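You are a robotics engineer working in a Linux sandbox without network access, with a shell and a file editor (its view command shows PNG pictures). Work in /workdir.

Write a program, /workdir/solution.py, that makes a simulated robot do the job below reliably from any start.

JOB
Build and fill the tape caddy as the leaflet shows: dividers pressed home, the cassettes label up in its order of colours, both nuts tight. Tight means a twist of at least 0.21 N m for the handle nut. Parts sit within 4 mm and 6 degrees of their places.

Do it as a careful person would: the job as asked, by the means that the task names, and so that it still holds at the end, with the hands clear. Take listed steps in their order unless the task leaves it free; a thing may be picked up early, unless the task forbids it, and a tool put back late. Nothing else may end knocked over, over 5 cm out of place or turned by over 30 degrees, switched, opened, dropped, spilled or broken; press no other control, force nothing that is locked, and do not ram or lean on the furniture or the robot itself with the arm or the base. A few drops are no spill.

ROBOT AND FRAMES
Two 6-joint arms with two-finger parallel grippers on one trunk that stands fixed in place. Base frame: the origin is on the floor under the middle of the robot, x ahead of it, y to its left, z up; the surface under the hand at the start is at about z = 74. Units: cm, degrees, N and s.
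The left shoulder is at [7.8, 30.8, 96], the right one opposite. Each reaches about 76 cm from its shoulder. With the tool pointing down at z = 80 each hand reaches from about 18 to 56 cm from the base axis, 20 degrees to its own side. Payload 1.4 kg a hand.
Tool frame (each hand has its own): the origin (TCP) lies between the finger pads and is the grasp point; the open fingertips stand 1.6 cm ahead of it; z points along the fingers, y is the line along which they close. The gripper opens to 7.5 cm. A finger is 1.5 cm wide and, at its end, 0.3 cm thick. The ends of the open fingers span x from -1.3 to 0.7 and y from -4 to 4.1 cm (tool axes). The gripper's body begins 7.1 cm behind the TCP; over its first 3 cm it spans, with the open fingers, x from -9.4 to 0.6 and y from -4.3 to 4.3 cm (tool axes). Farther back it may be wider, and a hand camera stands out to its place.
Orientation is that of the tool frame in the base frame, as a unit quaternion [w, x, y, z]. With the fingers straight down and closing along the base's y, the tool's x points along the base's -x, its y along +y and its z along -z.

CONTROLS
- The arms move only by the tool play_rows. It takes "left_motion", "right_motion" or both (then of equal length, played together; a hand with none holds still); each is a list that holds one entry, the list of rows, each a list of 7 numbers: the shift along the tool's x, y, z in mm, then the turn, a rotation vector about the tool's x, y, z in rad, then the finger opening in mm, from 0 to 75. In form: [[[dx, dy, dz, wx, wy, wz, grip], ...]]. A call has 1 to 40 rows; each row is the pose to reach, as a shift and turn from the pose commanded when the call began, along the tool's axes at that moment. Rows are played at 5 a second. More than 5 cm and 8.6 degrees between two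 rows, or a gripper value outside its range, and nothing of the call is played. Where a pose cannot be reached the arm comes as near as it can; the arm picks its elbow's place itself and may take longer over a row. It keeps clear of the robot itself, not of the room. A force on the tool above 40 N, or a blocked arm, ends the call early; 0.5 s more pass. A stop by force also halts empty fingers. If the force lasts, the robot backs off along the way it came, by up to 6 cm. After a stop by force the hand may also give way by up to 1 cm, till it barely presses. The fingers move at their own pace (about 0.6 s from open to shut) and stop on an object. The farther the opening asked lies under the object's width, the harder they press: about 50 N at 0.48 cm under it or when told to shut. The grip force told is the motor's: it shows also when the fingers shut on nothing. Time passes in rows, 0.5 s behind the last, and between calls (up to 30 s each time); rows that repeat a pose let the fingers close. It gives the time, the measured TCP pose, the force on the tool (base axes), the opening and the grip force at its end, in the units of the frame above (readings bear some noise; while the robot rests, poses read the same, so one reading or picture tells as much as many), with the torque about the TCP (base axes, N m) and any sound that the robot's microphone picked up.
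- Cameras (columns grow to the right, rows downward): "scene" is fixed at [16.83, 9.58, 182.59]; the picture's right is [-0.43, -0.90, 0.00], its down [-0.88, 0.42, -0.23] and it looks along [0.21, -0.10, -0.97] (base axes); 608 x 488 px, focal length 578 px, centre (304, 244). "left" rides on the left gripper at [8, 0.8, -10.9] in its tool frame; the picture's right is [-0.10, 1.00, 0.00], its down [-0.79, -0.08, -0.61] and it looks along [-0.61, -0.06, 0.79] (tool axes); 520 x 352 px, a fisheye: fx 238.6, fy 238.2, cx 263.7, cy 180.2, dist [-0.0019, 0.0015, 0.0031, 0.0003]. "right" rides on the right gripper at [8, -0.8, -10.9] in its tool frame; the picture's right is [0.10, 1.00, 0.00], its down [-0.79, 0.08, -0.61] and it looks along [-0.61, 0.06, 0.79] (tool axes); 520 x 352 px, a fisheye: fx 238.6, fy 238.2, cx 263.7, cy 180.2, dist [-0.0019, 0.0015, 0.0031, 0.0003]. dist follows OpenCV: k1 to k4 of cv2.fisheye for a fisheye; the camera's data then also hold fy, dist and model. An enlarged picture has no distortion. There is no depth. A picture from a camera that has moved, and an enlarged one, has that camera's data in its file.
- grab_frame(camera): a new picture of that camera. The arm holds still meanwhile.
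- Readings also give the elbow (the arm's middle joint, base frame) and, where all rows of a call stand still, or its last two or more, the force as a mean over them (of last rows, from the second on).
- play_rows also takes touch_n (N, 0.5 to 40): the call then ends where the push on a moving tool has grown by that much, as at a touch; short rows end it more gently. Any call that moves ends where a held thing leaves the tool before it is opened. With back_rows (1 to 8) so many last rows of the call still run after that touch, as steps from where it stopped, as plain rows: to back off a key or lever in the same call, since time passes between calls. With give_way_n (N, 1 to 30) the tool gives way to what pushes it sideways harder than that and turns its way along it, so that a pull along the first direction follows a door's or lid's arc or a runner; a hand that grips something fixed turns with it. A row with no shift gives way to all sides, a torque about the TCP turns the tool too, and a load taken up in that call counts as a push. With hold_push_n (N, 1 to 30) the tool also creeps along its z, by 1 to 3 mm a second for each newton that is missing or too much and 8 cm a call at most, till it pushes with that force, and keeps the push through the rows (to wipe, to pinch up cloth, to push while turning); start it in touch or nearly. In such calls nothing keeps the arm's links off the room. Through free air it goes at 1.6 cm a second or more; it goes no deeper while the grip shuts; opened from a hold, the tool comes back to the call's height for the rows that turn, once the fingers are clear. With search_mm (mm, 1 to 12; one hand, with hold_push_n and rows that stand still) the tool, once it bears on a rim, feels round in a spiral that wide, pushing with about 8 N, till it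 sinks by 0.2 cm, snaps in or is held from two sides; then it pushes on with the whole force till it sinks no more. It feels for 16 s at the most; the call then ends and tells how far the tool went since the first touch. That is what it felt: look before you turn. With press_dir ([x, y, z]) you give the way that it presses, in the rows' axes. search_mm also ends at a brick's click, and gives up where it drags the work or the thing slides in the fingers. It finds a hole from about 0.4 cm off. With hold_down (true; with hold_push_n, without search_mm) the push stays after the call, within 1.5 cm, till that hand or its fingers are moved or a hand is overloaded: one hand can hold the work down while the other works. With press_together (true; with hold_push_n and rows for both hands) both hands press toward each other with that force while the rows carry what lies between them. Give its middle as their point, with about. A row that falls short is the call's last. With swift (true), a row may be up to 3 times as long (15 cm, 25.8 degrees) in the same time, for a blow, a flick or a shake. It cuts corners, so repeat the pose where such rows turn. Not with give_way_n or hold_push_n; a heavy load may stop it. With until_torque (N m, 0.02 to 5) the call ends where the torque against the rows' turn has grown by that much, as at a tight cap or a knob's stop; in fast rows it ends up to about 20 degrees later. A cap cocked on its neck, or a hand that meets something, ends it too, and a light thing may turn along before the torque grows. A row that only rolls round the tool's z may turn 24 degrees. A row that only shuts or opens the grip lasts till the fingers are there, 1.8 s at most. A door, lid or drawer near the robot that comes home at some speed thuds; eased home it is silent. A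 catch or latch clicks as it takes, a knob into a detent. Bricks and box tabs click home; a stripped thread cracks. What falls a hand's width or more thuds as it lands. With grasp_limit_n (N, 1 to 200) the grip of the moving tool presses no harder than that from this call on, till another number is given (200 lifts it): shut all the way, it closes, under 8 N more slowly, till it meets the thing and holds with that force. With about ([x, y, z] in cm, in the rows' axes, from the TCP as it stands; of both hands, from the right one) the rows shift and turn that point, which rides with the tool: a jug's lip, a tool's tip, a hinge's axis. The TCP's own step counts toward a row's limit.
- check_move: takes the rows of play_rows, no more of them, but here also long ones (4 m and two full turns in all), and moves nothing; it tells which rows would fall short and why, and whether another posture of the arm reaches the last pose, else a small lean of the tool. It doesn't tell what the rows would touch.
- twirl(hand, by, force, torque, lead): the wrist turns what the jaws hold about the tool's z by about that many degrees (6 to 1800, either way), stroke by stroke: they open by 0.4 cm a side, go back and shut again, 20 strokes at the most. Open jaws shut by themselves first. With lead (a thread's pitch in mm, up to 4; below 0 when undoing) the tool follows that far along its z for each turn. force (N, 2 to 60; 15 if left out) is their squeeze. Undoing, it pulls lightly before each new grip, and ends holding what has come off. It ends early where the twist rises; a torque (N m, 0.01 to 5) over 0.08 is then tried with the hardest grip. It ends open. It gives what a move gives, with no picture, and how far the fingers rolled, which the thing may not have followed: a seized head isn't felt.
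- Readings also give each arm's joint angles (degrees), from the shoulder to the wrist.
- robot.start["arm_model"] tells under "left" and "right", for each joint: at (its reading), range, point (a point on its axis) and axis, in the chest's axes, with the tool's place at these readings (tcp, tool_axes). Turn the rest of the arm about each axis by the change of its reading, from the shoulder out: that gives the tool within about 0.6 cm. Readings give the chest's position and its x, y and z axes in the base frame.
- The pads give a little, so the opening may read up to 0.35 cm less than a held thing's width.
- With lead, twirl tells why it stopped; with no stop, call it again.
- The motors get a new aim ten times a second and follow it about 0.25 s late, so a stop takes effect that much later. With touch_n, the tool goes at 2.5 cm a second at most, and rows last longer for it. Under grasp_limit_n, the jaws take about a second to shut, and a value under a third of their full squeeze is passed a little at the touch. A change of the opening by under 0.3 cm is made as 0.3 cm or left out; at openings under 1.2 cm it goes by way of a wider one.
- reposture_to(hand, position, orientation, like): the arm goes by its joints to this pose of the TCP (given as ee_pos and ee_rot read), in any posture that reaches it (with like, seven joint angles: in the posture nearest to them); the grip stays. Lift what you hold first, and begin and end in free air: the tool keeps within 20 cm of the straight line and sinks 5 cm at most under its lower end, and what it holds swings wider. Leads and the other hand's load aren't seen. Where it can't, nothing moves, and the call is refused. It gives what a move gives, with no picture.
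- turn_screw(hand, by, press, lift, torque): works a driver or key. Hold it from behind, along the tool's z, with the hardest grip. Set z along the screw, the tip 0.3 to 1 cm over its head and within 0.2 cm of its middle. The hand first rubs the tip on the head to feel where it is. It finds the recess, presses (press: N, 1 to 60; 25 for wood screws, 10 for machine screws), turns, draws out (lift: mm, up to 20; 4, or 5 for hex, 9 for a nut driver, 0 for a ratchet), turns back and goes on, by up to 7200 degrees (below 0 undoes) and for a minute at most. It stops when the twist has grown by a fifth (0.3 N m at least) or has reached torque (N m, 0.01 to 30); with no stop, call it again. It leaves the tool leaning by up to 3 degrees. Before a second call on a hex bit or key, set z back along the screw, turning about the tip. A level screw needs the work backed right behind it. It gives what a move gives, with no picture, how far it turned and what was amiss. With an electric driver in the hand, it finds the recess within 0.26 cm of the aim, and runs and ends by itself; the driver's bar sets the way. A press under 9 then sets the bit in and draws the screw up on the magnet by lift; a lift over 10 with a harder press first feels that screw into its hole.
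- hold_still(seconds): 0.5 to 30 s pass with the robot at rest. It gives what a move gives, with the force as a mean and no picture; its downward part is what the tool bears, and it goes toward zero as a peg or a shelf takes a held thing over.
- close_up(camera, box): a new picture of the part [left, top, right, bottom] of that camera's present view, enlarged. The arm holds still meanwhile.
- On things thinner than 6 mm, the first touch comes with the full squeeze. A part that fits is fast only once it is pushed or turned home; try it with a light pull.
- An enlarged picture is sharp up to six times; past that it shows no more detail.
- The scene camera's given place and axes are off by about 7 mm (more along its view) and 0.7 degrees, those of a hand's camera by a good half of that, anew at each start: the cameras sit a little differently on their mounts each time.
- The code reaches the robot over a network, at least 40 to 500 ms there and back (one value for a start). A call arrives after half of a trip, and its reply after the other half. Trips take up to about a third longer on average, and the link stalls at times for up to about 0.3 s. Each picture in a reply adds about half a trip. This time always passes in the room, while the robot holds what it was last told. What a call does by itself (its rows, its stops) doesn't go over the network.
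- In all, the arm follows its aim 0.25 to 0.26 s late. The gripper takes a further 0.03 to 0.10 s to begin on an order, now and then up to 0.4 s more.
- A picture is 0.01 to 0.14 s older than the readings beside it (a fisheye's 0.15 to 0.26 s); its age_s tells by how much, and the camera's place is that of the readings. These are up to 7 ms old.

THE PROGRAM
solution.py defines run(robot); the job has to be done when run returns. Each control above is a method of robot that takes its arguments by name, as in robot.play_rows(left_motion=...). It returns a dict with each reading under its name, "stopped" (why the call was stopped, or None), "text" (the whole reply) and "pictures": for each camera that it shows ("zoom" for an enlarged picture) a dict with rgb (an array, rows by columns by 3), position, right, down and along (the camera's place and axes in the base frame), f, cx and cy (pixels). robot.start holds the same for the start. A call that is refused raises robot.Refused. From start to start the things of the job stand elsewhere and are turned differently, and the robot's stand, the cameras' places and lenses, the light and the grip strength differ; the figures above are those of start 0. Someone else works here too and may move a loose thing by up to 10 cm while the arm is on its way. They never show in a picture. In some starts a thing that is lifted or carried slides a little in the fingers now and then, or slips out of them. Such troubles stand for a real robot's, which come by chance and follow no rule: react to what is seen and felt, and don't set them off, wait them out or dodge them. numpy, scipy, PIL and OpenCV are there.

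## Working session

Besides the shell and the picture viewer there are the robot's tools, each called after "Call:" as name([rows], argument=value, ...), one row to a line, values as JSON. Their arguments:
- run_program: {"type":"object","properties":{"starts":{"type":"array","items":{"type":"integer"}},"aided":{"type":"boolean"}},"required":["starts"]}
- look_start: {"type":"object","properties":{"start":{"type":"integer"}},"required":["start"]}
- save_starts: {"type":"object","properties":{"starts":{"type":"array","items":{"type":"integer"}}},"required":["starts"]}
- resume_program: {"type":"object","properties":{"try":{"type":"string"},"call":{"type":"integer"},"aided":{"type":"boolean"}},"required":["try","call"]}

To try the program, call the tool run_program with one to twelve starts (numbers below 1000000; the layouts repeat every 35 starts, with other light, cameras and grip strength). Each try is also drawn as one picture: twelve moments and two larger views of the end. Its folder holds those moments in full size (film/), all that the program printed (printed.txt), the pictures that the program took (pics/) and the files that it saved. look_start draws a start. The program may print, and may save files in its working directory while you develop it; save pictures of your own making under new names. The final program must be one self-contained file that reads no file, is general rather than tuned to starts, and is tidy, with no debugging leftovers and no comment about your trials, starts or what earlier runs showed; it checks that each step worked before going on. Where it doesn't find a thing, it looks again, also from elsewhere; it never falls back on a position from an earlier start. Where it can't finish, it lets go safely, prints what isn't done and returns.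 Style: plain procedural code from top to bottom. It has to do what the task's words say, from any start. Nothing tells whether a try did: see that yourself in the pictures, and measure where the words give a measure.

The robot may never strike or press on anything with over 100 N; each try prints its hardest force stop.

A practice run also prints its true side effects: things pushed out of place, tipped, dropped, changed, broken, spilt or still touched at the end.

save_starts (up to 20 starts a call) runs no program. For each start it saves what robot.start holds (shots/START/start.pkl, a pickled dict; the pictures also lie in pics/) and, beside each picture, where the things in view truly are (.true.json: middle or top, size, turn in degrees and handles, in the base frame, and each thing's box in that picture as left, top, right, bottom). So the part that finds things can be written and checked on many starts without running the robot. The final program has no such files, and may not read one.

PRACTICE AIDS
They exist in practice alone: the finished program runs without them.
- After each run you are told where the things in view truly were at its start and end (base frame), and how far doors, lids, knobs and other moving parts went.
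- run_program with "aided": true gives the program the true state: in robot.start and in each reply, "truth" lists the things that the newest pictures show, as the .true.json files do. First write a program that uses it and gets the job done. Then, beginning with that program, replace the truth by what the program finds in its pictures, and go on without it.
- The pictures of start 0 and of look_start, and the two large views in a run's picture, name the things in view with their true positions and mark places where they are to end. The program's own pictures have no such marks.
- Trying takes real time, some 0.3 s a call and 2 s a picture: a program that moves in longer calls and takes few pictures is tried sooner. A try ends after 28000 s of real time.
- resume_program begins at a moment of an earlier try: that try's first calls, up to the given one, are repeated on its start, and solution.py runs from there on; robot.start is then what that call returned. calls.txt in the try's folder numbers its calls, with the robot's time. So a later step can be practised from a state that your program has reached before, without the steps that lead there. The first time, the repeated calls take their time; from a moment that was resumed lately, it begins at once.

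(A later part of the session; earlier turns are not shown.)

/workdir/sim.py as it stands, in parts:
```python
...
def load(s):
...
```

```bash
cd /workdir && for r in $(ls runs | grep -E "^(04[0-9]|05)"); do [ -f runs/$r/log.txt ] && awk -v r=$r '/FITTED nut/{f=$0} /STROKE/{s=$0} /NUT 0 /{n0=$0; getline; } /NUT 0\./ && n0{print r, f, "|", s, "|", n0, "|", $0; n0=""}' runs/$r/log.txt; done | sed -E 's/\[[0-9]+ [0-9]+s [0-9]+\]//g' | cut -c1-230
```

```text
040_start105  FITTED nut 1 0 [0.19 0.24 0.45 0.05 0.03 0.16] |  STROKE right 200 -1 [-0.4   0.    1.25] |  NUT 0 [ 9.59 -0.06 15.62] [44.65 -1.42 73.99] |  NUT 0.556 [ 9.61 -0.08 15.56] [44.67 -1.44 73.99]
040_start105  FITTED nut 2 0 [-0.04  0.09  0.33  0.11 -0.01 -0.02] |  STROKE left 200 -0.996 [-0.09  0.    1.25] |  NUT 0 [-14.47  -0.    15.58] [44.67 -1.42 73.99] |  NUT 0.556 [-14.49   0.    15.53] [44.66 -1.41 74.  ]
040_start106  FITTED nut 2 0 [ 0.28  0.37  0.57 -0.01 -0.08  0.16] |  STROKE left 130 -0.766 [-0.64  0.    1.17] |  NUT 0 [-14.45   0.03  15.49] [53.45 -6.93 73.99] |  NUT 0.361 [-14.44   0.02  15.54] [53.45 -6.93 73.99]
040_start106  FITTED nut 1 0 [-0.03 -0.01  0.26 -0.04 -0.27 -0.2 ] |  STROKE right 120 -0.94 [-0.34  0.    1.34] |  NUT 0 [ 9.63 -0.07 15.69] [53.46 -6.98 74.  ] |  NUT 0.333 [ 9.64 -0.03 15.61] [53.48 -7.01 74.01]
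040_start107  FITTED nut 2 0 [ 0.06  0.38  0.32 -0.01 -0.1  -0.09] |  STROKE right 130 -0.342 [-0.94  0.    0.74] |  NUT 0 [ 9.61  0.04 15.61] [55.3   9.21 74.01] |  NUT 0.361 [ 9.6   0.07 15.63] [55.32  9.22 74.01]
040_start107  FITTED nut 1 0 [ 0.1   0.06  0.39  0.02 -0.06  0.3 ] |  STROKE left 140 -0.94 [-0.34  0.    1.34] |  NUT 0 [-14.44  -0.01  15.54] [55.12  9.13 74.  ] |  NUT 0.389 [-14.42  -0.01  15.53] [55.12  9.12 74.  ]
040_start74  FITTED nut 1 0 [-0.31 -0.31  0.04 -0.03 -0.04 -0.37] |  STROKE left 200 -0.996 [-0.49  0.    1.25] |  NUT 0 [-14.47  -0.01  15.58] [53.89  0.31 74.01] |  NUT 0.556 [-14.49  -0.01  15.49] [53.88  0.31 74.01]
040_start74  FITTED nut 2 0 [-0.18 -0.21 -0.2  -0.02 -0.08 -0.02] |  STROKE right 120 -0.643 [-0.77  0.    1.19] |  NUT 0 [ 9.65 -0.01 15.64] [53.82  0.28 74.02] |  NUT 0.333 [ 9.67 -0.03 15.63] [53.83  0.29 74.01]
040_start81  FITTED nut 1 0 [-0.05  0.2  -0.08  0.02 -0.02 -0.14] |  STROKE left 120 -0.819 [-0.57  0.    1.37] |  NUT 0 [ 9.55  0.01 15.63] [50.73 12.27 73.99] |  NUT 0.333 [ 9.55  0.02 15.59] [50.72 12.26 73.99]
040_start81  FITTED nut 2 0 [0.04 0.72 0.42 0.07 0.04 0.2 ] |  STROKE left 200 -0.996 [-0.09  0.    1.25] |  NUT 0 [-14.51  -0.02  15.66] [50.7  12.25 73.97] |  NUT 0.556 [-14.52  -0.02  15.59] [50.7  12.26 73.97]
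040_start83  FITTED nut 2 0 [-0.12  0.53  0.18  0.   -0.08  0.12] |  STROKE left 200 -0.996 [-0.09  0.    1.25] |  NUT 0 [-14.51  -0.    15.56] [49.5  -1.3  74.02] |  NUT 0.556 [-14.49  -0.    15.54] [49.5  -1.32 74.02]
040_start83  FITTED nut 1 0 [ 0.12  0.48 -0.02  0.1  -0.26  0.04] |  STROKE right 170 -0.966 [-0.46  0.    1.37] |  NUT 0 [ 9.55  0.03 15.59] [49.49 -1.33 74.03] |  NUT 0.472 [ 9.58  0.01 15.54] [49.48 -1.33 74.02]
040_start84  FITTED nut 1 0 [ 0.03  0.17  0.9  -0.05 -0.04 -0.02] |  STROKE left 160 -0.966 [-0.66  0.    1.37] |  NUT 0 [ 9.65 -0.03 15.6 ] [46.8  -2.68 73.99] |  NUT 0.444 [ 9.67 -0.06 15.55] [46.8  -2.69 73.99]
040_start84  FITTED nut 2 0 [-0.04 -0.13 -0.07 -0.03 -0.08  0.1 ] |  STROKE right 200 -0.996 [-0.09  0.    1.25] |  NUT 0 [-14.44   0.02  15.49] [46.81 -2.69 73.97] |  NUT 0.556 [-14.45   0.03  15.49] [46.81 -2.69 73.97]
040_start85  FITTED nut 1 0 [-0.1   0.23 -0.15  0.07  0.03  0.15] |  STROKE left 200 -0.996 [-0.09  0.    1.25] |  NUT 0 [-14.48   0.02  15.58] [48.67 -0.85 74.02] |  NUT 0.556 [-14.47   0.02  15.54] [48.66 -0.86 74.02]
040_start85  FITTED nut 2 0 [-0.    0.1   0.31  0.03  0.02  0.02] |  STROKE right 200 -0.996 [-0.49  0.    1.25] |  NUT 0 [ 9.59 -0.01 15.64] [48.66 -0.84 74.02] |  NUT 0.556 [ 9.59 -0.03 15.6 ] [48.69 -0.86 74.02]
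040_start86  FITTED nut 1 0 [-0.15  0.02  0.55 -0.05 -0.16  0.26] |  STROKE right 170 -0.985 [-0.17  0.    1.23] |  NUT 0 [ 9.61 -0.02 15.61] [49.61 -2.06 74.02] |  NUT 0.472 [ 9.6  -0.03 15.56] [49.6  -2.05 74.02]
040_start86  FITTED nut 2 0 [-0.02  0.46  1.05 -0.06 -0.04  0.11] |  STROKE left 140 -0.94 [-0.34  0.    1.34] |  NUT 0 [-14.5    0.01  15.62] [49.63 -2.05 74.01] |  NUT 0.389 [-14.47  -0.    15.56] [49.62 -2.06 74.01]
040_start87  FITTED nut 2 0 [0.14 0.42 0.1  0.01 0.01 0.  ] |  STROKE left 180 -0.966 [-0.46  0.    1.37] |  NUT 0 [-14.47   0.02  15.59] [49.73 -0.59 74.  ] |  NUT 0.5 [-14.49   0.02  15.55] [49.73 -0.58 74.  ]
040_start87  FITTED nut 1 0 [-0.01  0.02  0.69 -0.03 -0.07  0.2 ] |  STROKE right 190 -0.985 [-0.37  0.    1.38] |  NUT 0 [ 9.61 -0.02 15.59] [49.78 -0.58 73.99] |  NUT 0.528 [ 9.58 -0.04 15.54] [49.78 -0.56 74.  ]
040_start88  FITTED nut 2 0 [-0.02  0.43  0.32 -0.03  0.05  0.16] |  STROKE left 200 -0.996 [-0.09  0.    1.25] |  NUT 0 [-14.49  -0.01  15.59] [50.31  9.74 74.02] |  NUT 0.556 [-14.51  -0.01  15.49] [50.3   9.74 74.02]
040_start88  FITTED nut 1 0 [-0.    0.1   0.34 -0.06 -0.13  0.14] |  STROKE right 100 -0.906 [-0.42  0.    1.31] |  NUT 0 [ 9.65 -0.   15.62] [50.3   9.74 74.02] |  NUT 0.278 [ 9.66  0.01 15.59] [50.32  9.72 74.02]
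040_start89  FITTED nut 2 0 [ 0.1   0.24  0.05  0.08 -0.12  0.01] |  STROKE left 160 -0.966 [-0.46  0.    1.37] |  NUT 0 [-14.47  -0.01  15.55] [48.25 -0.99 73.99] |  NUT 0.444 [-14.49  -0.03  15.52] [48.24 -1.   73.99]
040_start89  FITTED nut 1 0 [-0.05  0.51  0.43  0.03 -0.05  0.09] |  STROKE right 200 -0.996 [-0.09  0.    1.25] |  NUT 0 [ 9.61 -0.05 15.61] [48.26 -0.99 74.  ] |  NUT 0.556 [ 9.6  -0.06 15.54] [48.26 -1.   74.  ]
041_start108  FITTED nut 2 0 [-0.02  0.11 -0.02 -0.01  0.01 -0.13] |  STROKE left 180 -0.985 [-0.17  0.    1.23] |  NUT 0 [-14.46   0.01  15.56] [49.34 -2.61 74.01] |  NUT 0.5 [-14.47   0.01  15.56] [49.34 -2.6  74.01]
041_start108  FITTED nut 1 0 [ 0.03  0.04  0.54 -0.05  0.02 -0.06] |  STROKE right 150 -0.906 [-0.42  0.    1.31] |  NUT 0 [ 9.63 -0.07 15.58] [49.31 -2.58 74.01] |  NUT 0.417 [ 9.64 -0.05 15.58] [49.34 -2.59 74.01]
041_start109  FITTED nut 2 0 [ 0.19 -0.04  0.01 -0.08 -0.    0.01] |  STROKE left 200 -0.996 [-0.09  0.    1.25] |  NUT 0 [-14.45   0.04  15.53] [53.92  0.23 74.  ] |  NUT 0.556 [-14.46   0.05  15.57] [53.92  0.25 74.  ]
041_start109  FITTED nut 1 0 [-0.2   0.29  0.46  0.09 -0.08  0.17] |  STROKE right 120 -0.574 [-0.82  0.    1.12] |  NUT 0 [ 9.62 -0.05 15.62] [53.91  0.27 73.99] |  NUT 0.333 [ 9.64 -0.05 15.61] [53.93  0.27 73.99]
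041_start110  FITTED nut 2 0 [ 0.19  0.41  0.34  0.01 -0.1   0.25] |  STROKE left 140 -0.906 [-0.62  0.    1.46] |  NUT 0 [-14.44   0.05  15.67] [53.56 -0.31 74.01] |  NUT 0.389 [-14.44   0.05  15.58] [53.56 -0.31 74.01]
041_start110  FITTED nut 1 0 [ 0.1   0.58  0.16  0.01 -0.15  0.06] |  STROKE right 140 -0.766 [-0.64  0.    1.17] |  NUT 0 [ 9.59 -0.02 15.61] [53.54 -0.31 74.02] |  NUT 0.389 [ 9.6  -0.03 15.58] [53.55 -0.33 74.02]
041_start111  FITTED nut 2 0 [-0.15  0.02  0.54 -0.02 -0.03 -0.03] |  STROKE left 200 -0.996 [-0.09  0.    1.25] |  NUT 0 [-14.46   0.    15.63] [48.16 -0.68 74.01] |  NUT 0.556 [-14.47  -0.    15.48] [48.16 -0.68 74.01]
041_start111  FITTED nut 1 0 [ 0.   -0.16  0.35 -0.01 -0.14  0.26] |  STROKE right 200 -0.966 [-0.46  0.    1.37] |  NUT 0 [ 9.6  -0.01 15.55] [48.14 -0.65 74.02] |  NUT 0.556 [ 9.62 -0.02 15.5 ] [48.14 -0.67 74.02]
041_start112  FITTED nut 2 0 [ 0.07  0.22 -0.1   0.05 -0.07  0.  ] |  STROKE left 170 -0.985 [-0.17  0.    1.23] |  NUT 0 [-14.5    0.05  15.59] [49.36  3.02 74.03] |  NUT 0.472 [-14.52   0.05  15.58] [49.36  3.05 74.03]
041_start112  FITTED nut 1 0 [-0.13 -0.17  0.52 -0.04 -0.09 -0.03] |  STROKE right 140 -0.94 [-0.34  0.    1.34] |  NUT 0 [ 9.6  -0.04 15.64] [49.37  3.05 74.02] |  NUT 0.389 [ 9.58 -0.03 15.52] [49.4   3.04 74.02]
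041_start113  FITTED nut 2 0 [-0.06 -0.11  0.26 -0.04 -0.13 -0.14] |  STROKE left 130 -0.342 [-0.94  0.    0.74] |  NUT 0 [ 9.59  0.03 15.54] [55.03 -6.57 74.  ] |  NUT 0.361 [ 9.59  0.06 15.53] [55.02 -6.57 74.  ]
041_start113  FITTED nut 1 0 [-0.12  0.18  0.56 -0.05 -0.14 -0.01] |  STROKE right 150 -0.94 [-0.34  0.    1.34] |  NUT 0 [-14.44   0.02  15.61] [55.02 -6.47 73.99] |  NUT 0.417 [-14.45   0.03  15.57] [55.03 -6.48 73.99]
041_start116  FITTED nut 1 0 [-0.14 -0.23  0.32  0.04  0.07  0.  ] |  STROKE left 120 -0.819 [-0.57  0.    1.37] |  NUT 0 [ 9.58 -0.04 15.65] [50.89 12.37 73.99] |  NUT 0.333 [ 9.59 -0.01 15.6 ] [50.9  12.34 73.99]
041_start116  FITTED nut 2 0 [-0.19  0.16 -0.14 -0.   -0.15 -0.03] |  STROKE left 200 -0.996 [-0.09  0.    1.25] |  NUT 0 [-14.44  -0.03  15.47] [50.84 12.34 74.  ] |  NUT 0.556 [-14.48  -0.01  15.49] [50.84 12.37 74.  ]
041_start117  FITTED nut 2 0 [ 0.13 -0.01 -0.18  0.03 -0.12  0.  ] |  STROKE left 200 -0.996 [-0.09  0.    1.25] |  NUT 0 [-14.48   0.03  15.61] [51.48  9.02 74.  ] |  NUT 0.556 [-14.48   0.02  15.5 ] [51.48  9.02 74.  ]
041_start117  FITTED nut 1 0 [0.55 0.57 0.17 0.06 0.11 0.3 ] |  STROKE right 140 -0.574 [-0.82  0.    1.12] |  NUT 0 [ 9.59  0.   15.56] [51.51  9.02 74.01] |  NUT 0.389 [ 9.57  0.   15.48] [51.53  9.03 74.01]
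041_start118  FITTED nut 1 0 [ 0.01  0.14 -0.19 -0.   -0.01  0.06] |  STROKE left 200 -0.996 [-0.09  0.    1.25] |  NUT 0 [-14.51  -0.01  15.56] [49.37 -0.74 74.01] |  NUT 0.556 [-14.5   -0.01  15.55] [49.36 -0.74 74.01]
041_start118  FITTED nut 2 0 [ 0.24  0.28  0.07  0.1   0.04 -0.01] |  STROKE right 170 -0.966 [-0.46  0.    1.37] |  NUT 0 [ 9.58 -0.03 15.56] [49.37 -0.75 74.02] |  NUT 0.472 [ 9.6  -0.03 15.54] [49.37 -0.75 74.01]
041_start119  FITTED nut 1 0 [ 0.1  -0.01  1.06 -0.07 -0.03  0.14] |  STROKE left 160 -0.966 [-0.46  0.    1.37] |  NUT 0 [ 9.64 -0.02 15.64] [47.08 -0.79 73.98] |  NUT 0.444 [ 9.63 -0.02 15.57] [47.07 -0.81 73.98]
041_start119  FITTED nut 2 0 [-0.82 -0.   -0.78 -0.1   0.   -0.03] |  STROKE right 200 -0.996 [-0.09  0.    1.25] |  NUT 0 [-14.4    0.06  15.48] [47.11 -0.79 73.98] |  NUT 0.556 [-14.42   0.06  15.48] [47.12 -0.8  73.98]
042_start114  FITTED nut 2 0 [ 0.03  0.03  0.49 -0.04 -0.03 -0.05] |  STROKE right 200 -0.996 [-0.09  0.    1.25] |  NUT 0 [ 9.58  0.01 15.61] [46.75 -0.55 74.01] |  NUT 0.556 [ 9.58 -0.   15.55] [46.75 -0.57 74.01]
042_start114  FITTED nut 1 0 [ 0.19 -0.05 -0.47 -0.11 -0.01  0.05] |  STROKE left 200 -1 [-0.4   0.    1.25] |  NUT 0 [-14.47  -0.02  15.53] [46.73 -0.54 74.03] |  NUT 0.556 [-14.48  -0.01  15.5 ] [46.73 -0.53 74.03]
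042_start115  FITTED nut 2 0 [-0.24  0.27  0.26  0.08 -0.1   0.09] |  STROKE left 200 -0.996 [-0.09  0.    1.25] |  NUT 0 [-14.46   0.01  15.65] [54.18  5.36 74.01] |  NUT 0.556 [-14.48   0.02  15.54] [54.17  5.36 74.01]
042_start115  FITTED nut 1 0 [ 0.51  0.63  0.    0.09 -0.32  0.29] |  STROKE right 120 -0.574 [-0.82  0.    1.12] |  NUT 0 [ 9.58  0.05 15.59] [54.2   5.4  74.03] |  NUT 0.333 [ 9.6   0.02 15.57] [54.2   5.37 74.03]
042_start120  FITTED nut 1 0 [ 0.    0.03  0.32 -0.01 -0.02 -0.07] |  STROKE left 200 -0.996 [-0.09  0.    1.25] |  NUT 0 [-14.48  -0.    15.55] [47.97 -1.23 73.99] |  NUT 0.556 [-14.46  -0.01  15.56] [47.96 -1.25 73.99]
042_start120  FITTED nut 2 0 [-0.08  0.29  0.44  0.05 -0.1   0.08] |  STROKE right 200 -0.996 [-0.49  0.    1.25] |  NUT 0 [ 9.57 -0.05 15.63] [47.97 -1.25 73.99] |  NUT 0.556 [ 9.57 -0.07 15.58] [47.99 -1.27 73.99]
042_start121  FITTED nut 1 0 [ 0.04  0.41  0.5   0.04 -0.09  0.22] |  STROKE right 180 -0.985 [-0.17  0.    1.23] |  NUT 0 [ 9.59  0.   15.6 ] [49.18 -0.81 74.  ] |  NUT 0.5 [ 9.59 -0.01 15.59] [49.18 -0.79 74.  ]
042_start121  FITTED nut 2 0 [-0.   -0.05 -0.   -0.01 -0.11 -0.08] |  STROKE left 160 -0.94 [-0.34  0.    1.34] |  NUT 0 [-14.45   0.02  15.66] [49.14 -0.81 74.  ] |  NUT 0.444 [-14.43   0.03  15.59] [49.14 -0.82 74.  ]
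042_start122  FITTED nut 2 0 [-0.    0.13 -0.17 -0.01 -0.03  0.06] |  STROKE left 200 -0.985 [-0.17  0.    1.23] |  NUT 0 [-14.5    0.01  15.55] [49.96 -1.1  74.03] |  NUT 0.556 [-14.5    0.    15.53] [49.95 -1.09 74.03]
042_start122  FITTED nut 1 0 [-0.14  0.03 -0.06  0.02 -0.07 -0.19] |  STROKE right 190 -0.985 [-0.37  0.    1.38] |  NUT 0 [ 9.59 -0.04 15.55] [49.92 -1.11 74.03] |  NUT 0.528 [ 9.59 -0.04 15.53] [49.92 -1.1  74.03]
042_start123  FITTED nut 1 0 [-0.14  0.43 -0.3   0.04 -0.16  0.26] |  STROKE left 200 -0.966 [-0.46  0.    1.37] |  NUT 0 [-14.46  -0.01  15.48] [49.36  9.53 74.01] |  NUT 0.556 [-14.47  -0.03  15.43] [49.35  9.54 74.01]
042_start123  FITTED nut 2 0 [-0.07  0.15  0.13 -0.01 -0.08 -0.1 ] |  STROKE right 130 -0.819 [-0.57  0.    1.22] |  NUT 0 [ 9.58 -0.05 15.59] [49.38  9.55 74.01] |  NUT 0.361 [ 9.54 -0.04 15.55] [49.4   9.55 74.01]
042_start124  FITTED nut 1 0 [-0.16 -0.2   0.7   0.03 -0.05 -0.02] |  STROKE left 180 -0.985 [-0.37  0.    1.38] |  NUT 0 [-14.43  -0.    15.69] [48.72 -0.82 74.02] |  NUT 0.5 [-14.45   0.    15.64] [48.72 -0.81 74.02]
042_start124  FITTED nut 2 0 [-0.08  0.15  0.22 -0.   -0.2  -0.11] |  STROKE right 200 -0.996 [-0.09  0.    1.25] |  NUT 0 [ 9.62 -0.04 15.56] [48.72 -0.83 74.03] |  NUT 0.556 [ 9.61 -0.05 15.52] [48.72 -0.83 74.03]
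042_start140  FITTED nut 1 0 [-0.5  -0.23  0.28  0.06 -0.05  0.22] |  STROKE right 200 -1 [-0.4   0.    1.25] |  NUT 0 [ 9.61 -0.07 15.63] [44.46 -0.93 74.  ] |  NUT 0.556 [ 9.6  -0.08 15.52] [44.48 -0.95 74.  ]
042_start140  FITTED nut 2 0 [ 0.14 -0.05 -1.22 -0.01 -0.04 -0.04] |  STROKE left 200 -0.966 [-0.46  0.    1.37] |  NUT 0 [-14.48  -0.    15.45] [44.46 -0.93 74.01] |  NUT 0.556 [-14.47  -0.01  15.47] [44.46 -0.94 74.01]
042_start141  FITTED nut 2 0 [ 0.03  0.12 -0.   -0.02 -0.07 -0.1 ] |  STROKE left 110 -0.819 [-0.57  0.    1.22] |  NUT 0 [-14.4   -0.03  15.57] [57.29 -5.89 73.97] |  NUT 0.306 [-14.39  -0.02  15.53] [57.3  -5.89 73.97]
042_start141  FITTED nut 1 0 [ 0.31 -0.19 -0.65  0.05 -0.08 -0.13] |  STROKE right 130 -0.643 [-0.77  0.    1.19] |  NUT 0 [ 9.62 -0.07 15.67] [56.97 -6.   73.96] |  NUT 0.361 [ 9.6  -0.   15.58] [56.96 -6.04 73.97]
042_start142  FITTED nut 2 0 [ 0.06 -0.16 -0.02  0.02 -0.18 -0.04] |  STROKE left 110 -0.766 [-0.64  0.    1.17] |  NUT 0 [ 9.62  0.02 15.62] [55.22 11.19 73.99] |  NUT 0.306 [ 9.62  0.04 15.58] [55.21 11.16 73.99]
042_start142  FITTED nut 1 0 [ 0.2   0.33  0.11 -0.04 -0.14  0.13] |  STROKE left 140 -0.866 [-0.5   0.    1.42] |  NUT 0 [-14.47  -0.    15.54] [55.08 11.15 73.96] |  NUT 0.389 [-14.44  -0.02  15.54] [55.07 11.13 73.96]
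042_start143  FITTED nut 1 0 [ 0.14  0.26  0.57 -0.05 -0.11 -0.03] |  STROKE right 150 -0.966 [-0.46  0.    1.37] |  NUT 0 [ 9.62 -0.04 15.56] [50.01 -1.08 74.  ] |  NUT 0.417 [ 9.63 -0.05 15.55] [50.02 -1.08 74.  ]
042_start143  FITTED nut 2 0 [-0.01 -0.14  0.23  0.05  0.   -0.16] |  STROKE left 180 -0.985 [-0.37  0.    1.38] |  NUT 0 [-14.45  -0.02  15.62] [49.99 -1.06 74.  ] |  NUT 0.5 [-14.46  -0.02  15.6 ] [50.   -1.05 74.  ]
042_start144  FITTED nut 2 0 [ 0.14  0.45 -0.17 -0.01 -0.12  0.1 ] |  STROKE left 200 -0.996 [-0.09  0.    1.25] |  NUT 0 [-14.48   0.03  15.56] [54.65 -0.98 74.  ] |  NUT 0.556 [-14.49   0.04  15.44] [54.65 -0.99 74.  ]
042_start144  FITTED nut 1 0 [ 0.08  0.24  1.15  0.01 -0.04  0.19] |  STROKE right 100 -0.766 [-0.64  0.    1.32] |  NUT 0 [ 9.5  -0.04 15.75] [54.75 -0.84 73.99] |  NUT 0.278 [ 9.54 -0.01 15.67] [54.78 -0.84 73.99]
043_start21  FITTED nut 2 0 [ 0.42 -0.14 -0.31 -0.11  0.06  0.17] |  STROKE left 200 -1 [-0.4   0.    1.25] |  NUT 0 [-14.51   0.    15.44] [47.48  4.84 73.99] |  NUT 0.556 [-14.52  -0.    15.43] [47.48  4.84 74.  ]
043_start21  FITTED nut 1 0 [-0.21 -0.37  0.39 -0.04  0.02 -0.19] |  STROKE right 180 -0.985 [-0.37  0.    1.38] |  NUT 0 [ 9.6   0.05 15.68] [47.53  4.87 74.03] |  NUT 0.5 [ 9.61  0.03 15.63] [47.52  4.89 74.03]
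043_start22  FITTED nut 1 0 [0.03 0.4  0.39 0.07 0.   0.08] |  STROKE right 200 -0.996 [-0.09  0.    1.25] |  NUT 0 [-14.45   0.06  15.59] [45.7   7.09 74.  ] |  NUT 0.556 [-14.46   0.07  15.55] [45.71  7.08 74.  ]
043_start22  FITTED nut 2 0 [-0.09  0.09  0.36  0.02 -0.03  0.26] |  STROKE left 200 -1 [-0.4   0.    1.25] |  NUT 0 [ 9.69  0.   15.62] [45.75  7.17 74.  ] |  NUT 0.556 [ 9.7   0.   15.55] [45.73  7.18 74.01]
043_start24  FITTED nut 1 0 [ 0.09  0.08 -0.42 -0.12 -0.03 -0.04] |  STROKE left 200 -1 [-0.4   0.    1.25] |  NUT 0 [-14.46  -0.    15.54] [44.97 -1.2  74.03] |  NUT 0.556 [-14.46   0.01  15.51] [44.97 -1.21 74.03]
043_start24  FITTED nut 2 0 [-0.03  0.19 -0.08  0.01 -0.1  -0.01] |  STROKE right 200 -0.996 [-0.09  0.    1.25] |  NUT 0 [ 9.6  -0.03 15.63] [44.96 -1.21 74.05] |  NUT 0.556 [ 9.59 -0.05 15.55] [44.97 -1.21 74.04]
043_start25  FITTED nut 2 0 [-0.1   0.31  0.27 -0.07 -0.04  0.04] |  STROKE left 110 -0.819 [-0.57  0.    1.22] |  NUT 0 [-14.42   0.04  15.63] [59.06 -1.12 73.97] |  NUT 0.306 [-14.43   0.05  15.54] [59.06 -1.11 73.97]
043_start25  FITTED nut 1 0 [ 0.25  0.6   0.74 -0.08 -0.23  0.13] |  STROKE right 130 -0.5 [-0.87  0.    1.05] |  NUT 0 [ 9.59  0.05 15.74] [59.1  -1.12 73.96] |  NUT 0.361 [ 9.61  0.08 15.77] [59.15 -1.12 73.96]
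043_start25  FITTED nut 1 0 [ 0.25  0.6   0.74 -0.08 -0.23  0.13] |  STROKE right 130 -0.5 [-0.87  0.    1.05] |  NUT 0 [ 9.57  0.02 15.76] [59.15 -1.09 73.95] |  NUT 0.361 [ 9.59  0.05 15.72] [59.2  -1.1  73.95]
043_start27  FITTED nut 2 0 [ 0.06  0.13  0.04  0.04  0.01 -0.03] |  STROKE right 160 -0.966 [-0.46  0.    1.37] |  NUT 0 [ 9.61 -0.02 15.55] [49.2  -5.66 74.01] |  NUT 0.444 [ 9.6  -0.02 15.51] [49.21 -5.66 74.01]
043_start27  FITTED nut 1 0 [-0.24  0.21  0.47 -0.   -0.08  0.02] |  STROKE left 150 -0.985 [-0.37  0.    1.38] |  NUT 0 [-14.48   0.01  15.65] [49.23 -5.67 73.99] |  NUT 0.417 [-14.47   0.02  15.66] [49.23 -5.66 74.  ]
043_start28  FITTED nut 2 0 [ 0.06  0.54  0.26  0.12 -0.11  0.16] |  STROKE right 170 -0.966 [-0.46  0.    1.37] |  NUT 0 [ 9.55 -0.   15.6 ] [51.7  -9.55 74.  ] |  NUT 0.472 [ 9.54 -0.01 15.48] [51.7  -9.55 74.  ]
043_start28  FITTED nut 1 0 [-0.06  0.08  0.31 -0.01 -0.05  0.03] |  STROKE left 140 -0.966 [-0.46  0.    1.37] |  NUT 0 [-14.44   0.08  15.67] [51.72 -9.55 73.99] |  NUT 0.389 [-14.45   0.09  15.56] [51.72 -9.56 73.99]
043_start29  FITTED nut 2 0 [-0.12  0.17  0.15  0.01 -0.    0.09] |  STROKE left 140 -0.966 [-0.46  0.    1.37] |  NUT 0 [-14.46  -0.01  15.52] [51.78 -7.71 74.01] |  NUT 0.389 [-14.49  -0.    15.51] [51.78 -7.71 74.01]
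043_start30  FITTED nut 2 0 [-0.16  0.3   0.32  0.07 -0.03 -0.07] |  STROKE left 180 -0.985 [-0.17  0.    1.23] |  NUT 0 [-14.5   -0.02  15.64] [50.92  1.55 74.01] |  NUT 0.5 [-14.51  -0.04  15.59] [50.91  1.56 74.01]
043_start30  FITTED nut 1 0 [-0.05  0.29  0.41 -0.03 -0.01  0.3 ] |  STROKE right 140 -0.94 [-0.34  0.    1.34] |  NUT 0 [ 9.56 -0.02 15.54] [50.87  1.58 74.03] |  NUT 0.389 [ 9.56 -0.02 15.48] [50.89  1.56 74.02]
043_start31  FITTED nut 1 0 [ 0.16  0.17  0.21 -0.06 -0.11 -0.04] |  STROKE left 140 -0.866 [-0.5   0.    1.42] |  NUT 0 [ 9.65  0.03 15.58] [50.85 -0.78 73.98] |  NUT 0.389 [ 9.65  0.02 15.55] [50.85 -0.8  73.97]
043_start31  FITTED nut 2 0 [ 0.06  0.06 -0.18  0.02 -0.06 -0.06] |  STROKE right 200 -0.996 [-0.49  0.    1.4 ] |  NUT 0 [-14.4    0.03  15.51] [50.86 -0.78 73.96] |  NUT 0.556 [-14.41   0.05  15.45] [50.86 -0.79 73.96]
052_start1020  FITTED nut 1 0 [ 0.2  -0.25 -0.23 -0.09 -0.14 -0.02] |  STROKE left 140 -0.866 [-0.5   0.    1.42] |  NUT 0 [-14.42   0.02  15.58] [54.83 -0.46 73.99] |  NUT 0.389 [-14.42   0.02  15.56] [54.83 -0.47 73.99]
052_start1020  FITTED nut 2 0 [-0.03  0.05  0.01 -0.02 -0.   -0.04] |  STROKE right 120 -0.866 [-0.5   0.    1.27] |  NUT 0 [ 9.65 -0.01 15.6 ] [54.91 -0.38 73.99] |  NUT 0.333 [ 9.63  0.02 15.58] [54.92 -0.4  73.99]
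052_start20  FITTED nut 1 0 [ 0.16  0.41  0.5   0.04 -0.09  0.31] |  STROKE left 120 -0.766 [-0.64  0.    1.17] |  NUT 0 [ 9.77 -0.01 15.57] [56.06 -3.5  74.01] |  NUT 0.333 [ 9.72 -0.04 15.55] [56.07 -3.51 74.01]
052_start20  FITTED nut 2 0 [-0.22 -0.07  0.29  0.04  0.04 -0.05] |  STROKE right 150 -0.906 [-0.62  0.    1.46] |  NUT 0 [-14.41  -0.02  15.62] [56.15 -3.53 73.99] |  NUT 0.417 [-14.4   -0.02  15.7 ] [56.15 -3.53 73.99]
052_start23  FITTED nut 2 0 [ 0.24  0.44  0.53 -0.05 -0.13  0.2 ] |  STROKE right 120 -0.766 [-0.64  0.    1.17] |  NUT 0 [ 9.55 -0.01 15.68] [54.69  5.5  74.02] |  NUT 0.333 [ 9.55 -0.   15.58] [54.7   5.5  74.02]
052_start23  FITTED nut 1 0 [ 0.33 -0.18 -0.36 -0.   -0.13  0.09] |  STROKE left 140 -0.866 [-0.5   0.    1.42] |  NUT 0 [-14.43   0.03  15.59] [54.68  5.51 74.02] |  NUT 0.389 [-14.41   0.04  15.51] [54.69  5.5  74.02]
052_start32  FITTED nut 1 0 [ 0.02  0.18  0.52 -0.01 -0.09  0.2 ] |  STROKE right 180 -0.985 [-0.37  0.    1.38] |  NUT 0 [ 9.57 -0.   15.53] [45.87  4.22 74.  ] |  NUT 0.5 [ 9.56 -0.02 15.44] [45.87  4.22 74.  ]
052_start32  FITTED nut 2 0 [-0.06  0.34  0.56  0.03 -0.03 -0.03] |  STROKE left 200 -1 [-0.4   0.    1.25] |  NUT 0 [-14.5    0.01  15.55] [45.86  4.25 74.01] |  NUT 0.556 [-14.52   0.01  15.5 ] [45.86  4.24 74.01]
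052_start33  FITTED nut 1 0 [ 0.04  0.06  0.24  0.02 -0.07  0.01] |  STROKE left 200 -0.996 [-0.09  0.    1.25] |  NUT 0 [-14.47  -0.02  15.54] [49.71  6.85 74.  ] |  NUT 0.556 [-14.47  -0.02  15.49] [49.7   6.82 74.  ]
052_start33  FITTED nut 2 0 [-0.04 -0.08  0.73  0.03 -0.08  0.08] |  STROKE right 120 -0.906 [-0.42  0.    1.31] |  NUT 0 [ 9.62 -0.03 15.65] [49.67  6.82 74.02] |  NUT 0.333 [ 9.62 -0.03 15.61] [49.67  6.82 74.02]
052_start45  FITTED nut 2 0 [-0.03 -0.06  0.06  0.08 -0.   -0.07] |  STROKE left 200 -0.996 [-0.09  0.    1.25] |  NUT 0 [-14.46  -0.01  15.63] [54.16  5.44 74.01] |  NUT 0.556 [-14.48   0.01  15.56] [54.17  5.43 74.01]
052_start45  FITTED nut 1 0 [ 0.02  0.08  0.34  0.1  -0.1   0.32] |  STROKE right 120 -0.5 [-0.87  0.    0.9 ] |  NUT 0 [ 9.66  0.03 15.55] [54.16  5.5  74.02] |  NUT 0.333 [ 9.68  0.02 15.56] [54.15  5.48 74.02]
052_start55  FITTED nut 1 0 [ 0.14  0.04 -0.27  0.02 -0.06 -0.01] |  STROKE left 120 -0.766 [-0.64  0.    1.17] |  NUT 0 [ 9.66 -0.06 15.64] [56.03 -4.22 74.  ] |  NUT 0.333 [ 9.68 -0.08 15.61] [56.03 -4.22 74.  ]
052_start55  FITTED nut 2 0 [ 0.24  0.02  0.45 -0.03 -0.08 -0.24] |  STROKE right 130 -0.819 [-0.57  0.    1.37] |  NUT 0 [-14.43  -0.04  15.6 ] [55.99 -4.2  74.  ] |  NUT 0.361 [-14.43  -0.05  15.59] [56.06 -4.22 73.99]
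052_start58  FITTED nut 1 0 [ 0.56  0.77  0.1  -0.05 -0.01  0.32] |  STROKE right 120 -0.766 [-0.64  0.    1.17] |  NUT 0 [ 9.55 -0.04 15.59] [54.99  4.42 74.02] |  NUT 0.333 [ 9.53 -0.04 15.58] [54.99  4.42 74.02]
052_start58  FITTED nut 2 0 [ 0.09  0.26  1.16  0.03 -0.12 -0.27] |  STROKE left 140 -0.866 [-0.5   0.    1.42] |  NUT 0 [-14.45  -0.01  15.71] [54.64  4.27 74.02] |  NUT 0.389 [-14.43  -0.01  15.62] [54.64  4.26 74.01]
052_start60  FITTED nut 1 0 [ 0.1   0.04  0.84 -0.   -0.14  0.45] |  STROKE right 130 -0.819 [-0.57  0.    1.22] |  NUT 0 [ 9.62 -0.05 15.62] [56.53 -2.97 74.02] |  NUT 0.361 [ 9.59 -0.05 15.57] [56.53 -2.97 74.02]
052_start60  FITTED nut 2 0 [ 0.04  0.29  1.56 -0.11 -0.17 -0.1 ] |  STROKE left 130 -0.707 [-0.71  0.    1.26] |  NUT 0 [-14.46  -0.    15.76] [56.54 -3.   74.01] |  NUT 0.361 [-14.46  -0.    15.76] [56.54 -3.   74.01]
052_start64  FITTED nut 2 0 [-0.09 -0.13  0.4   0.05 -0.07 -0.04] |  STROKE left 150 -0.94 [-0.34  0.    1.34] |  NUT 0 [-14.42  -0.01  15.57] [51.89 -6.48 74.  ] |  NUT 0.417 [-14.41  -0.01  15.56] [51.89 -6.48 74.  ]
052_start64  FITTED nut 1 0 [ 0.2   0.14  0.12 -0.01 -0.09  0.  ] |  STROKE right 150 -0.966 [-0.46  0.    1.37] |  NUT 0 [ 9.6   0.01 15.55] [51.89 -6.5  74.  ] |  NUT 0.417 [ 9.61  0.01 15.47] [51.9  -6.51 74.  ]
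```

```bash
cd /workdir && cat t50.py; cat slips.py
```

```text
from dev import *
run,a,b=sys.argv[1],int(sys.argv[2]),int(sys.argv[3])
import glob
restore(sorted(glob.glob(f'runs/{run}/state*.pkl'))[-1])
np.set_printoptions(precision=2)
for n,h,f,g,C,T,F,M,gap in pickle.load(open(f'runs/{run}/rec.pkl','rb')):
    if a<=n<=b: print(n,h[0],f,g,T[:3,3],'lag',(T[:3,3]-C[:3,3]),np.degrees(rotvec(T[:3,:3]@C[:3,:3].T)).round(1),'F',np.array(F),'M',np.array(M),gap,np.degrees(inverse(h,T)[0]).round(0))
import re,glob,pickle,numpy as np,sys
np.set_printoptions(precision=1,suppress=True,linewidth=200)
rows=[]
for d in sorted(glob.glob('runs/0[3-9]*')):
    try: L=open(d+'/log.txt').read().splitlines(); rec=pickle.load(open(d+'/rec.pkl','rb'))
    except Exception: continue
    if not L or not L[0].startswith(('[0','[1 ','[2 ','[3 ','[4 ','[5 ','[6 ')): continue
    R={r[0]:r for r in rec}
    for i,l in enumerate(L):
        if 'held thing left' in l:
            n=int(l[1:].split()[0]); name=None; land=None
            for m in L[i:]:
                if name is None and ' LOST ' in m: name=m.split(' LOST ')[1].strip()
                if name and ' gripped '+name in m:
                    k=int(m[1:].split()[0]); land=R[k][5][:3,3] if k in R else None; break
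            if n in R and name: rows.append((name.split()[0] if name[-1].isdigit() or name in('handle','bottle') else 'cassette',d[5:],n,R[n][2],R[n][5][:3,3],land,re.search(r'row (\d+)',l) and re.search(r'row (\d+)',l)[1]))
for r in sorted(rows,key=lambda r:r[0]): print(*r[:4],'row',r[6],r[4],'->',None if r[5] is None else (r[5]-r[4]))
```

```bash
cd /workdir && cat > e.py <<'E'
import re,glob,pickle,numpy as np
np.set_printoptions(precision=2,suppress=True,linewidth=200)
rows=[]
for d in sorted(glob.glob('runs/0[45]*')):
    try: rec=pickle.load(open(d+'/rec.pkl','rb'))
    except Exception: continue
    for i in range(1,len(rec)-2):
        a,b,c=rec[i-1],rec[i],rec[i+1]
        if a[2]=='set_grip' and b[2]=='sink' and b[3]=='tighten' and c[3]=='swing' and a[8]<3.2:
            lag=[r[5][2,3]-r[4][2,3] for r in (a,b,c)]
            foot=np.array([7.8,30.8 if b[1]=='left' else -30.8])
            rows.append((np.linalg.norm(b[5][:2,3]-foot),*lag,b[5][2,3]-a[5][2,3],c[5][2,3]-a[5][2,3],b[6][2],c[6][2]))
rows=np.array(rows)
for lo in range(30,62,4):
    r=rows[(rows[:,0]>=lo)&(rows[:,0]<lo+4)]
    if len(r): print(lo,len(r),'mean',r[:,1:].mean(0),'sd',r[:,1:].std(0),'max rise',r[:,5].max().round(2))
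E
python e.py
```

```text
38 19 mean [-0.05  0.08  0.07 -0.03 -0.07  3.14  2.86] sd [0.12 0.12 0.13 0.01 0.12 2.38 2.38] max rise 0.18
42 155 mean [-0.    0.12  0.11 -0.03 -0.1   3.56  2.4 ] sd [0.1  0.09 0.09 0.01 0.13 2.15 2.32] max rise 0.22
46 177 mean [-0.02  0.1   0.08 -0.03 -0.11  3.53  1.18] sd [0.12 0.12 0.11 0.02 0.15 2.19 2.02] max rise 0.41
50 115 mean [-0.04  0.07  0.04 -0.04 -0.    2.56 -0.16] sd [0.16 0.14 0.12 0.08 0.37 2.05 1.49] max rise 0.83
54 76 mean [-0.06  0.07 -0.02 -0.03 -0.38  1.84  0.  ] sd [0.14 0.14 0.14 0.02 0.53 1.75 0.96] max rise 0.62
```

```bash
cd /workdir && python slips.py | grep -E " 0[45][0-9]_" | cut -c1-110
```

```text
bottle 040_start84 1976 go row 11 [ 57.  -36.  101.6] -> [ 11.6  -9.5 -25.7]
bottle 040_start88 1857 rise row 7 [ 55.1 -18.4  81.9] -> [ 0.1  0.6 -2.1]
bottle 043_start30 1728 go row 9 [ 48.2 -20.4  83.1] -> [ -6.2 -11.8  -5.3]
bottle 052_start55 1916 go row 8 [ 75.4 -24.3 100.1] -> None
cassette 040_start81 1386 rise row 9 [40.3 41.2 87. ] -> [-0.9 -0.1 -5.2]
cassette 040_start84 1137 rise row 11 [33.4 21.5 88.5] -> [-1.7 -0.  -7.1]
cassette 043_start21 1118 rise row 6 [42.8 47.  85.5] -> [ 0.5  0.4 -4.5]
cassette 043_start30 1090 rise row 7 [39.  44.7 85.5] -> [ 0.5 -0.1 -5.3]
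cassette 052_start26 997 rise row 11 [36.2 20.9 89. ] -> None
cassette 052_start32 1028 rise row 9 [34.5 41.9 87.8] -> [-0.6 -0.2 -5.6]
divider 040_start107 457 go row 24 [ 42.8 -26.1 105.9] -> [  0.   18.9 -30.3]
divider 040_start84 374 go row 10 [ 31.1 -15.5  96.5] -> [  5.9  -5.7 -19.8]
divider 040_start85 237 go row 14 [ 35.9 -19.2  82.7] -> [ 3.   8.5 -6.5]
divider 040_start88 272 go row 7 [42.6 17.9 89.4] -> [ -6.8   2.1 -12. ]
divider 040_start88 419 go row 25 [ 58.6 -34.5  92.9] -> [  4.2  -1.5 -16.6]
divider 041_start108 460 go row 14 [ 53.8 -22.3  90.3] -> [  8.4   7.6 -14.7]
divider 041_start109 308 go row 11 [ 44.1 -50.6  87.5] -> [  5.4  -2.6 -10. ]
divider 041_start114 256 go row 7 [46.6  3.3 84.1] -> None
divider 041_start116 407 go row 4 [ 50.7 -24.8  83.5] -> [-2.2  1.2 -8.1]
divider 041_start118 166 go row 5 [ 32.8 -44.1  83.4] -> [ 1.1 -1.1 -7.4]
divider 041_start118 226 nudge row 4 [49.6  0.4 81.5] -> [ 0.2  1.4 -2.2]
divider 041_start119 313 nudge row 5 [47.1 -9.1 81.5] -> [ 0.2  0.3 -1.7]
divider 042_start114 92 go row 12 [ 50.6   6.1 112.3] -> [-17.1 -22.9 -36.8]
divider 042_start114 307 go row 4 [45.7  3.8 88.3] -> [ 1.2  3.  -9.8]
divider 042_start114 360 go row 22 [ 34.3 -23.   88.3] -> [ -8.1  -6.1 -12.4]
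divider 042_start121 373 go row 9 [ 50.6 -19.1  93.1] -> [ -0.9  -3.8 -15.9]
divider 043_start21 410 go row 9 [ 42.  -41.3  94.7] -> [ -0.    9.6 -18.8]
divider 043_start28 397 nudge row 5 [ 48.4 -11.9  80.5] -> [-0.4 -4.   0.2]
divider 043_start31 239 go row 9 [51.   4.1 99.5] -> [ -0.5   1.8 -20.7]
divider 043_start31 422 go row 6 [ 37.1 -31.8  87.5] -> [ -0.5  -3.4 -11.4]
divider 052_start32 434 go row 21 [ 41.5 -22.3  88.6] -> [ -0.6   5.2 -11.5]
divider 052_start45 188 go row 8 [ 37.9 -18.4  85.1] -> [ 1.  -1.4 -9.8]
divider 052_start55 372 go row 3 [ 39.  -13.8  87.1] -> [-0.1 -5.  -9.7]
divider 052_start55 640 go row 26 [ 52.6 -25.8  97.8] -> [ -6.9  10.1 -20.3]
divider 052_start64 248 rise row 7 [ 43.9 -30.8  79.8] -> [-1.   0.1 -3.5]
divider 052_start64 276 go row 26 [32.1 -7.8 90. ] -> [ -2.   -2.2 -14.2]
handle 040_start81 1840 go row 4 [61.5 45.3 82.5] -> [ 0.8  0.1 -7. ]
nut 040_start84 1482 rise row 7 [46.8 25.1 79.1] -> [-0.2 -0.6 -3.2]
nut 041_start108 1401 go row 18 [ 54.9  -7.4 112.3] -> [  6.8 -10.3 -36.4]
nut 041_start109 1488 go row 10 [ 33.8 -10.1  78.8] -> [-0.8  1.7 -2.5]
nut 041_start116 1535 go row 5 [54.7 55.4 83.1] -> [-3.8  7.9 -7.1]
nut 042_start144 1413 go row 13 [ 43.4  -6.1 101.1] -> [-12.8   3.3 -24.8]
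nut 043_start29 1369 go row 8 [66.3 12.2 93.9] -> None
nut 052_start45 1499 go row 6 [51.8 27.3 89.7] -> [ -7.9  -1.9 -14.4]
upright 040_start107 765 go row 15 [ 58.5 -10.7 112.8] -> [ 10.5  -0.4 -35.3]
upright 040_start85 604 go row 6 [ 49.2 -39.2  97.6] -> [  7.5   0.7 -20.9]
upright 041_start111 611 sink row 6 [45.  13.6 92.7] -> [ 4.8 -1.4 -7.2]
upright 043_start30 652 sink row 6 [51.6 15.  91.9] -> [-2.6 -0.2 -6.4]
upright 052_start33 668 rise row 6 [66.8 -0.1 86.9] -> [-0.4  1.9 -3.6]
upright 052_start64 675 sink row 4 [47.2  8.2 92.7] -> [ 0.4 -1.  -7.3]
```

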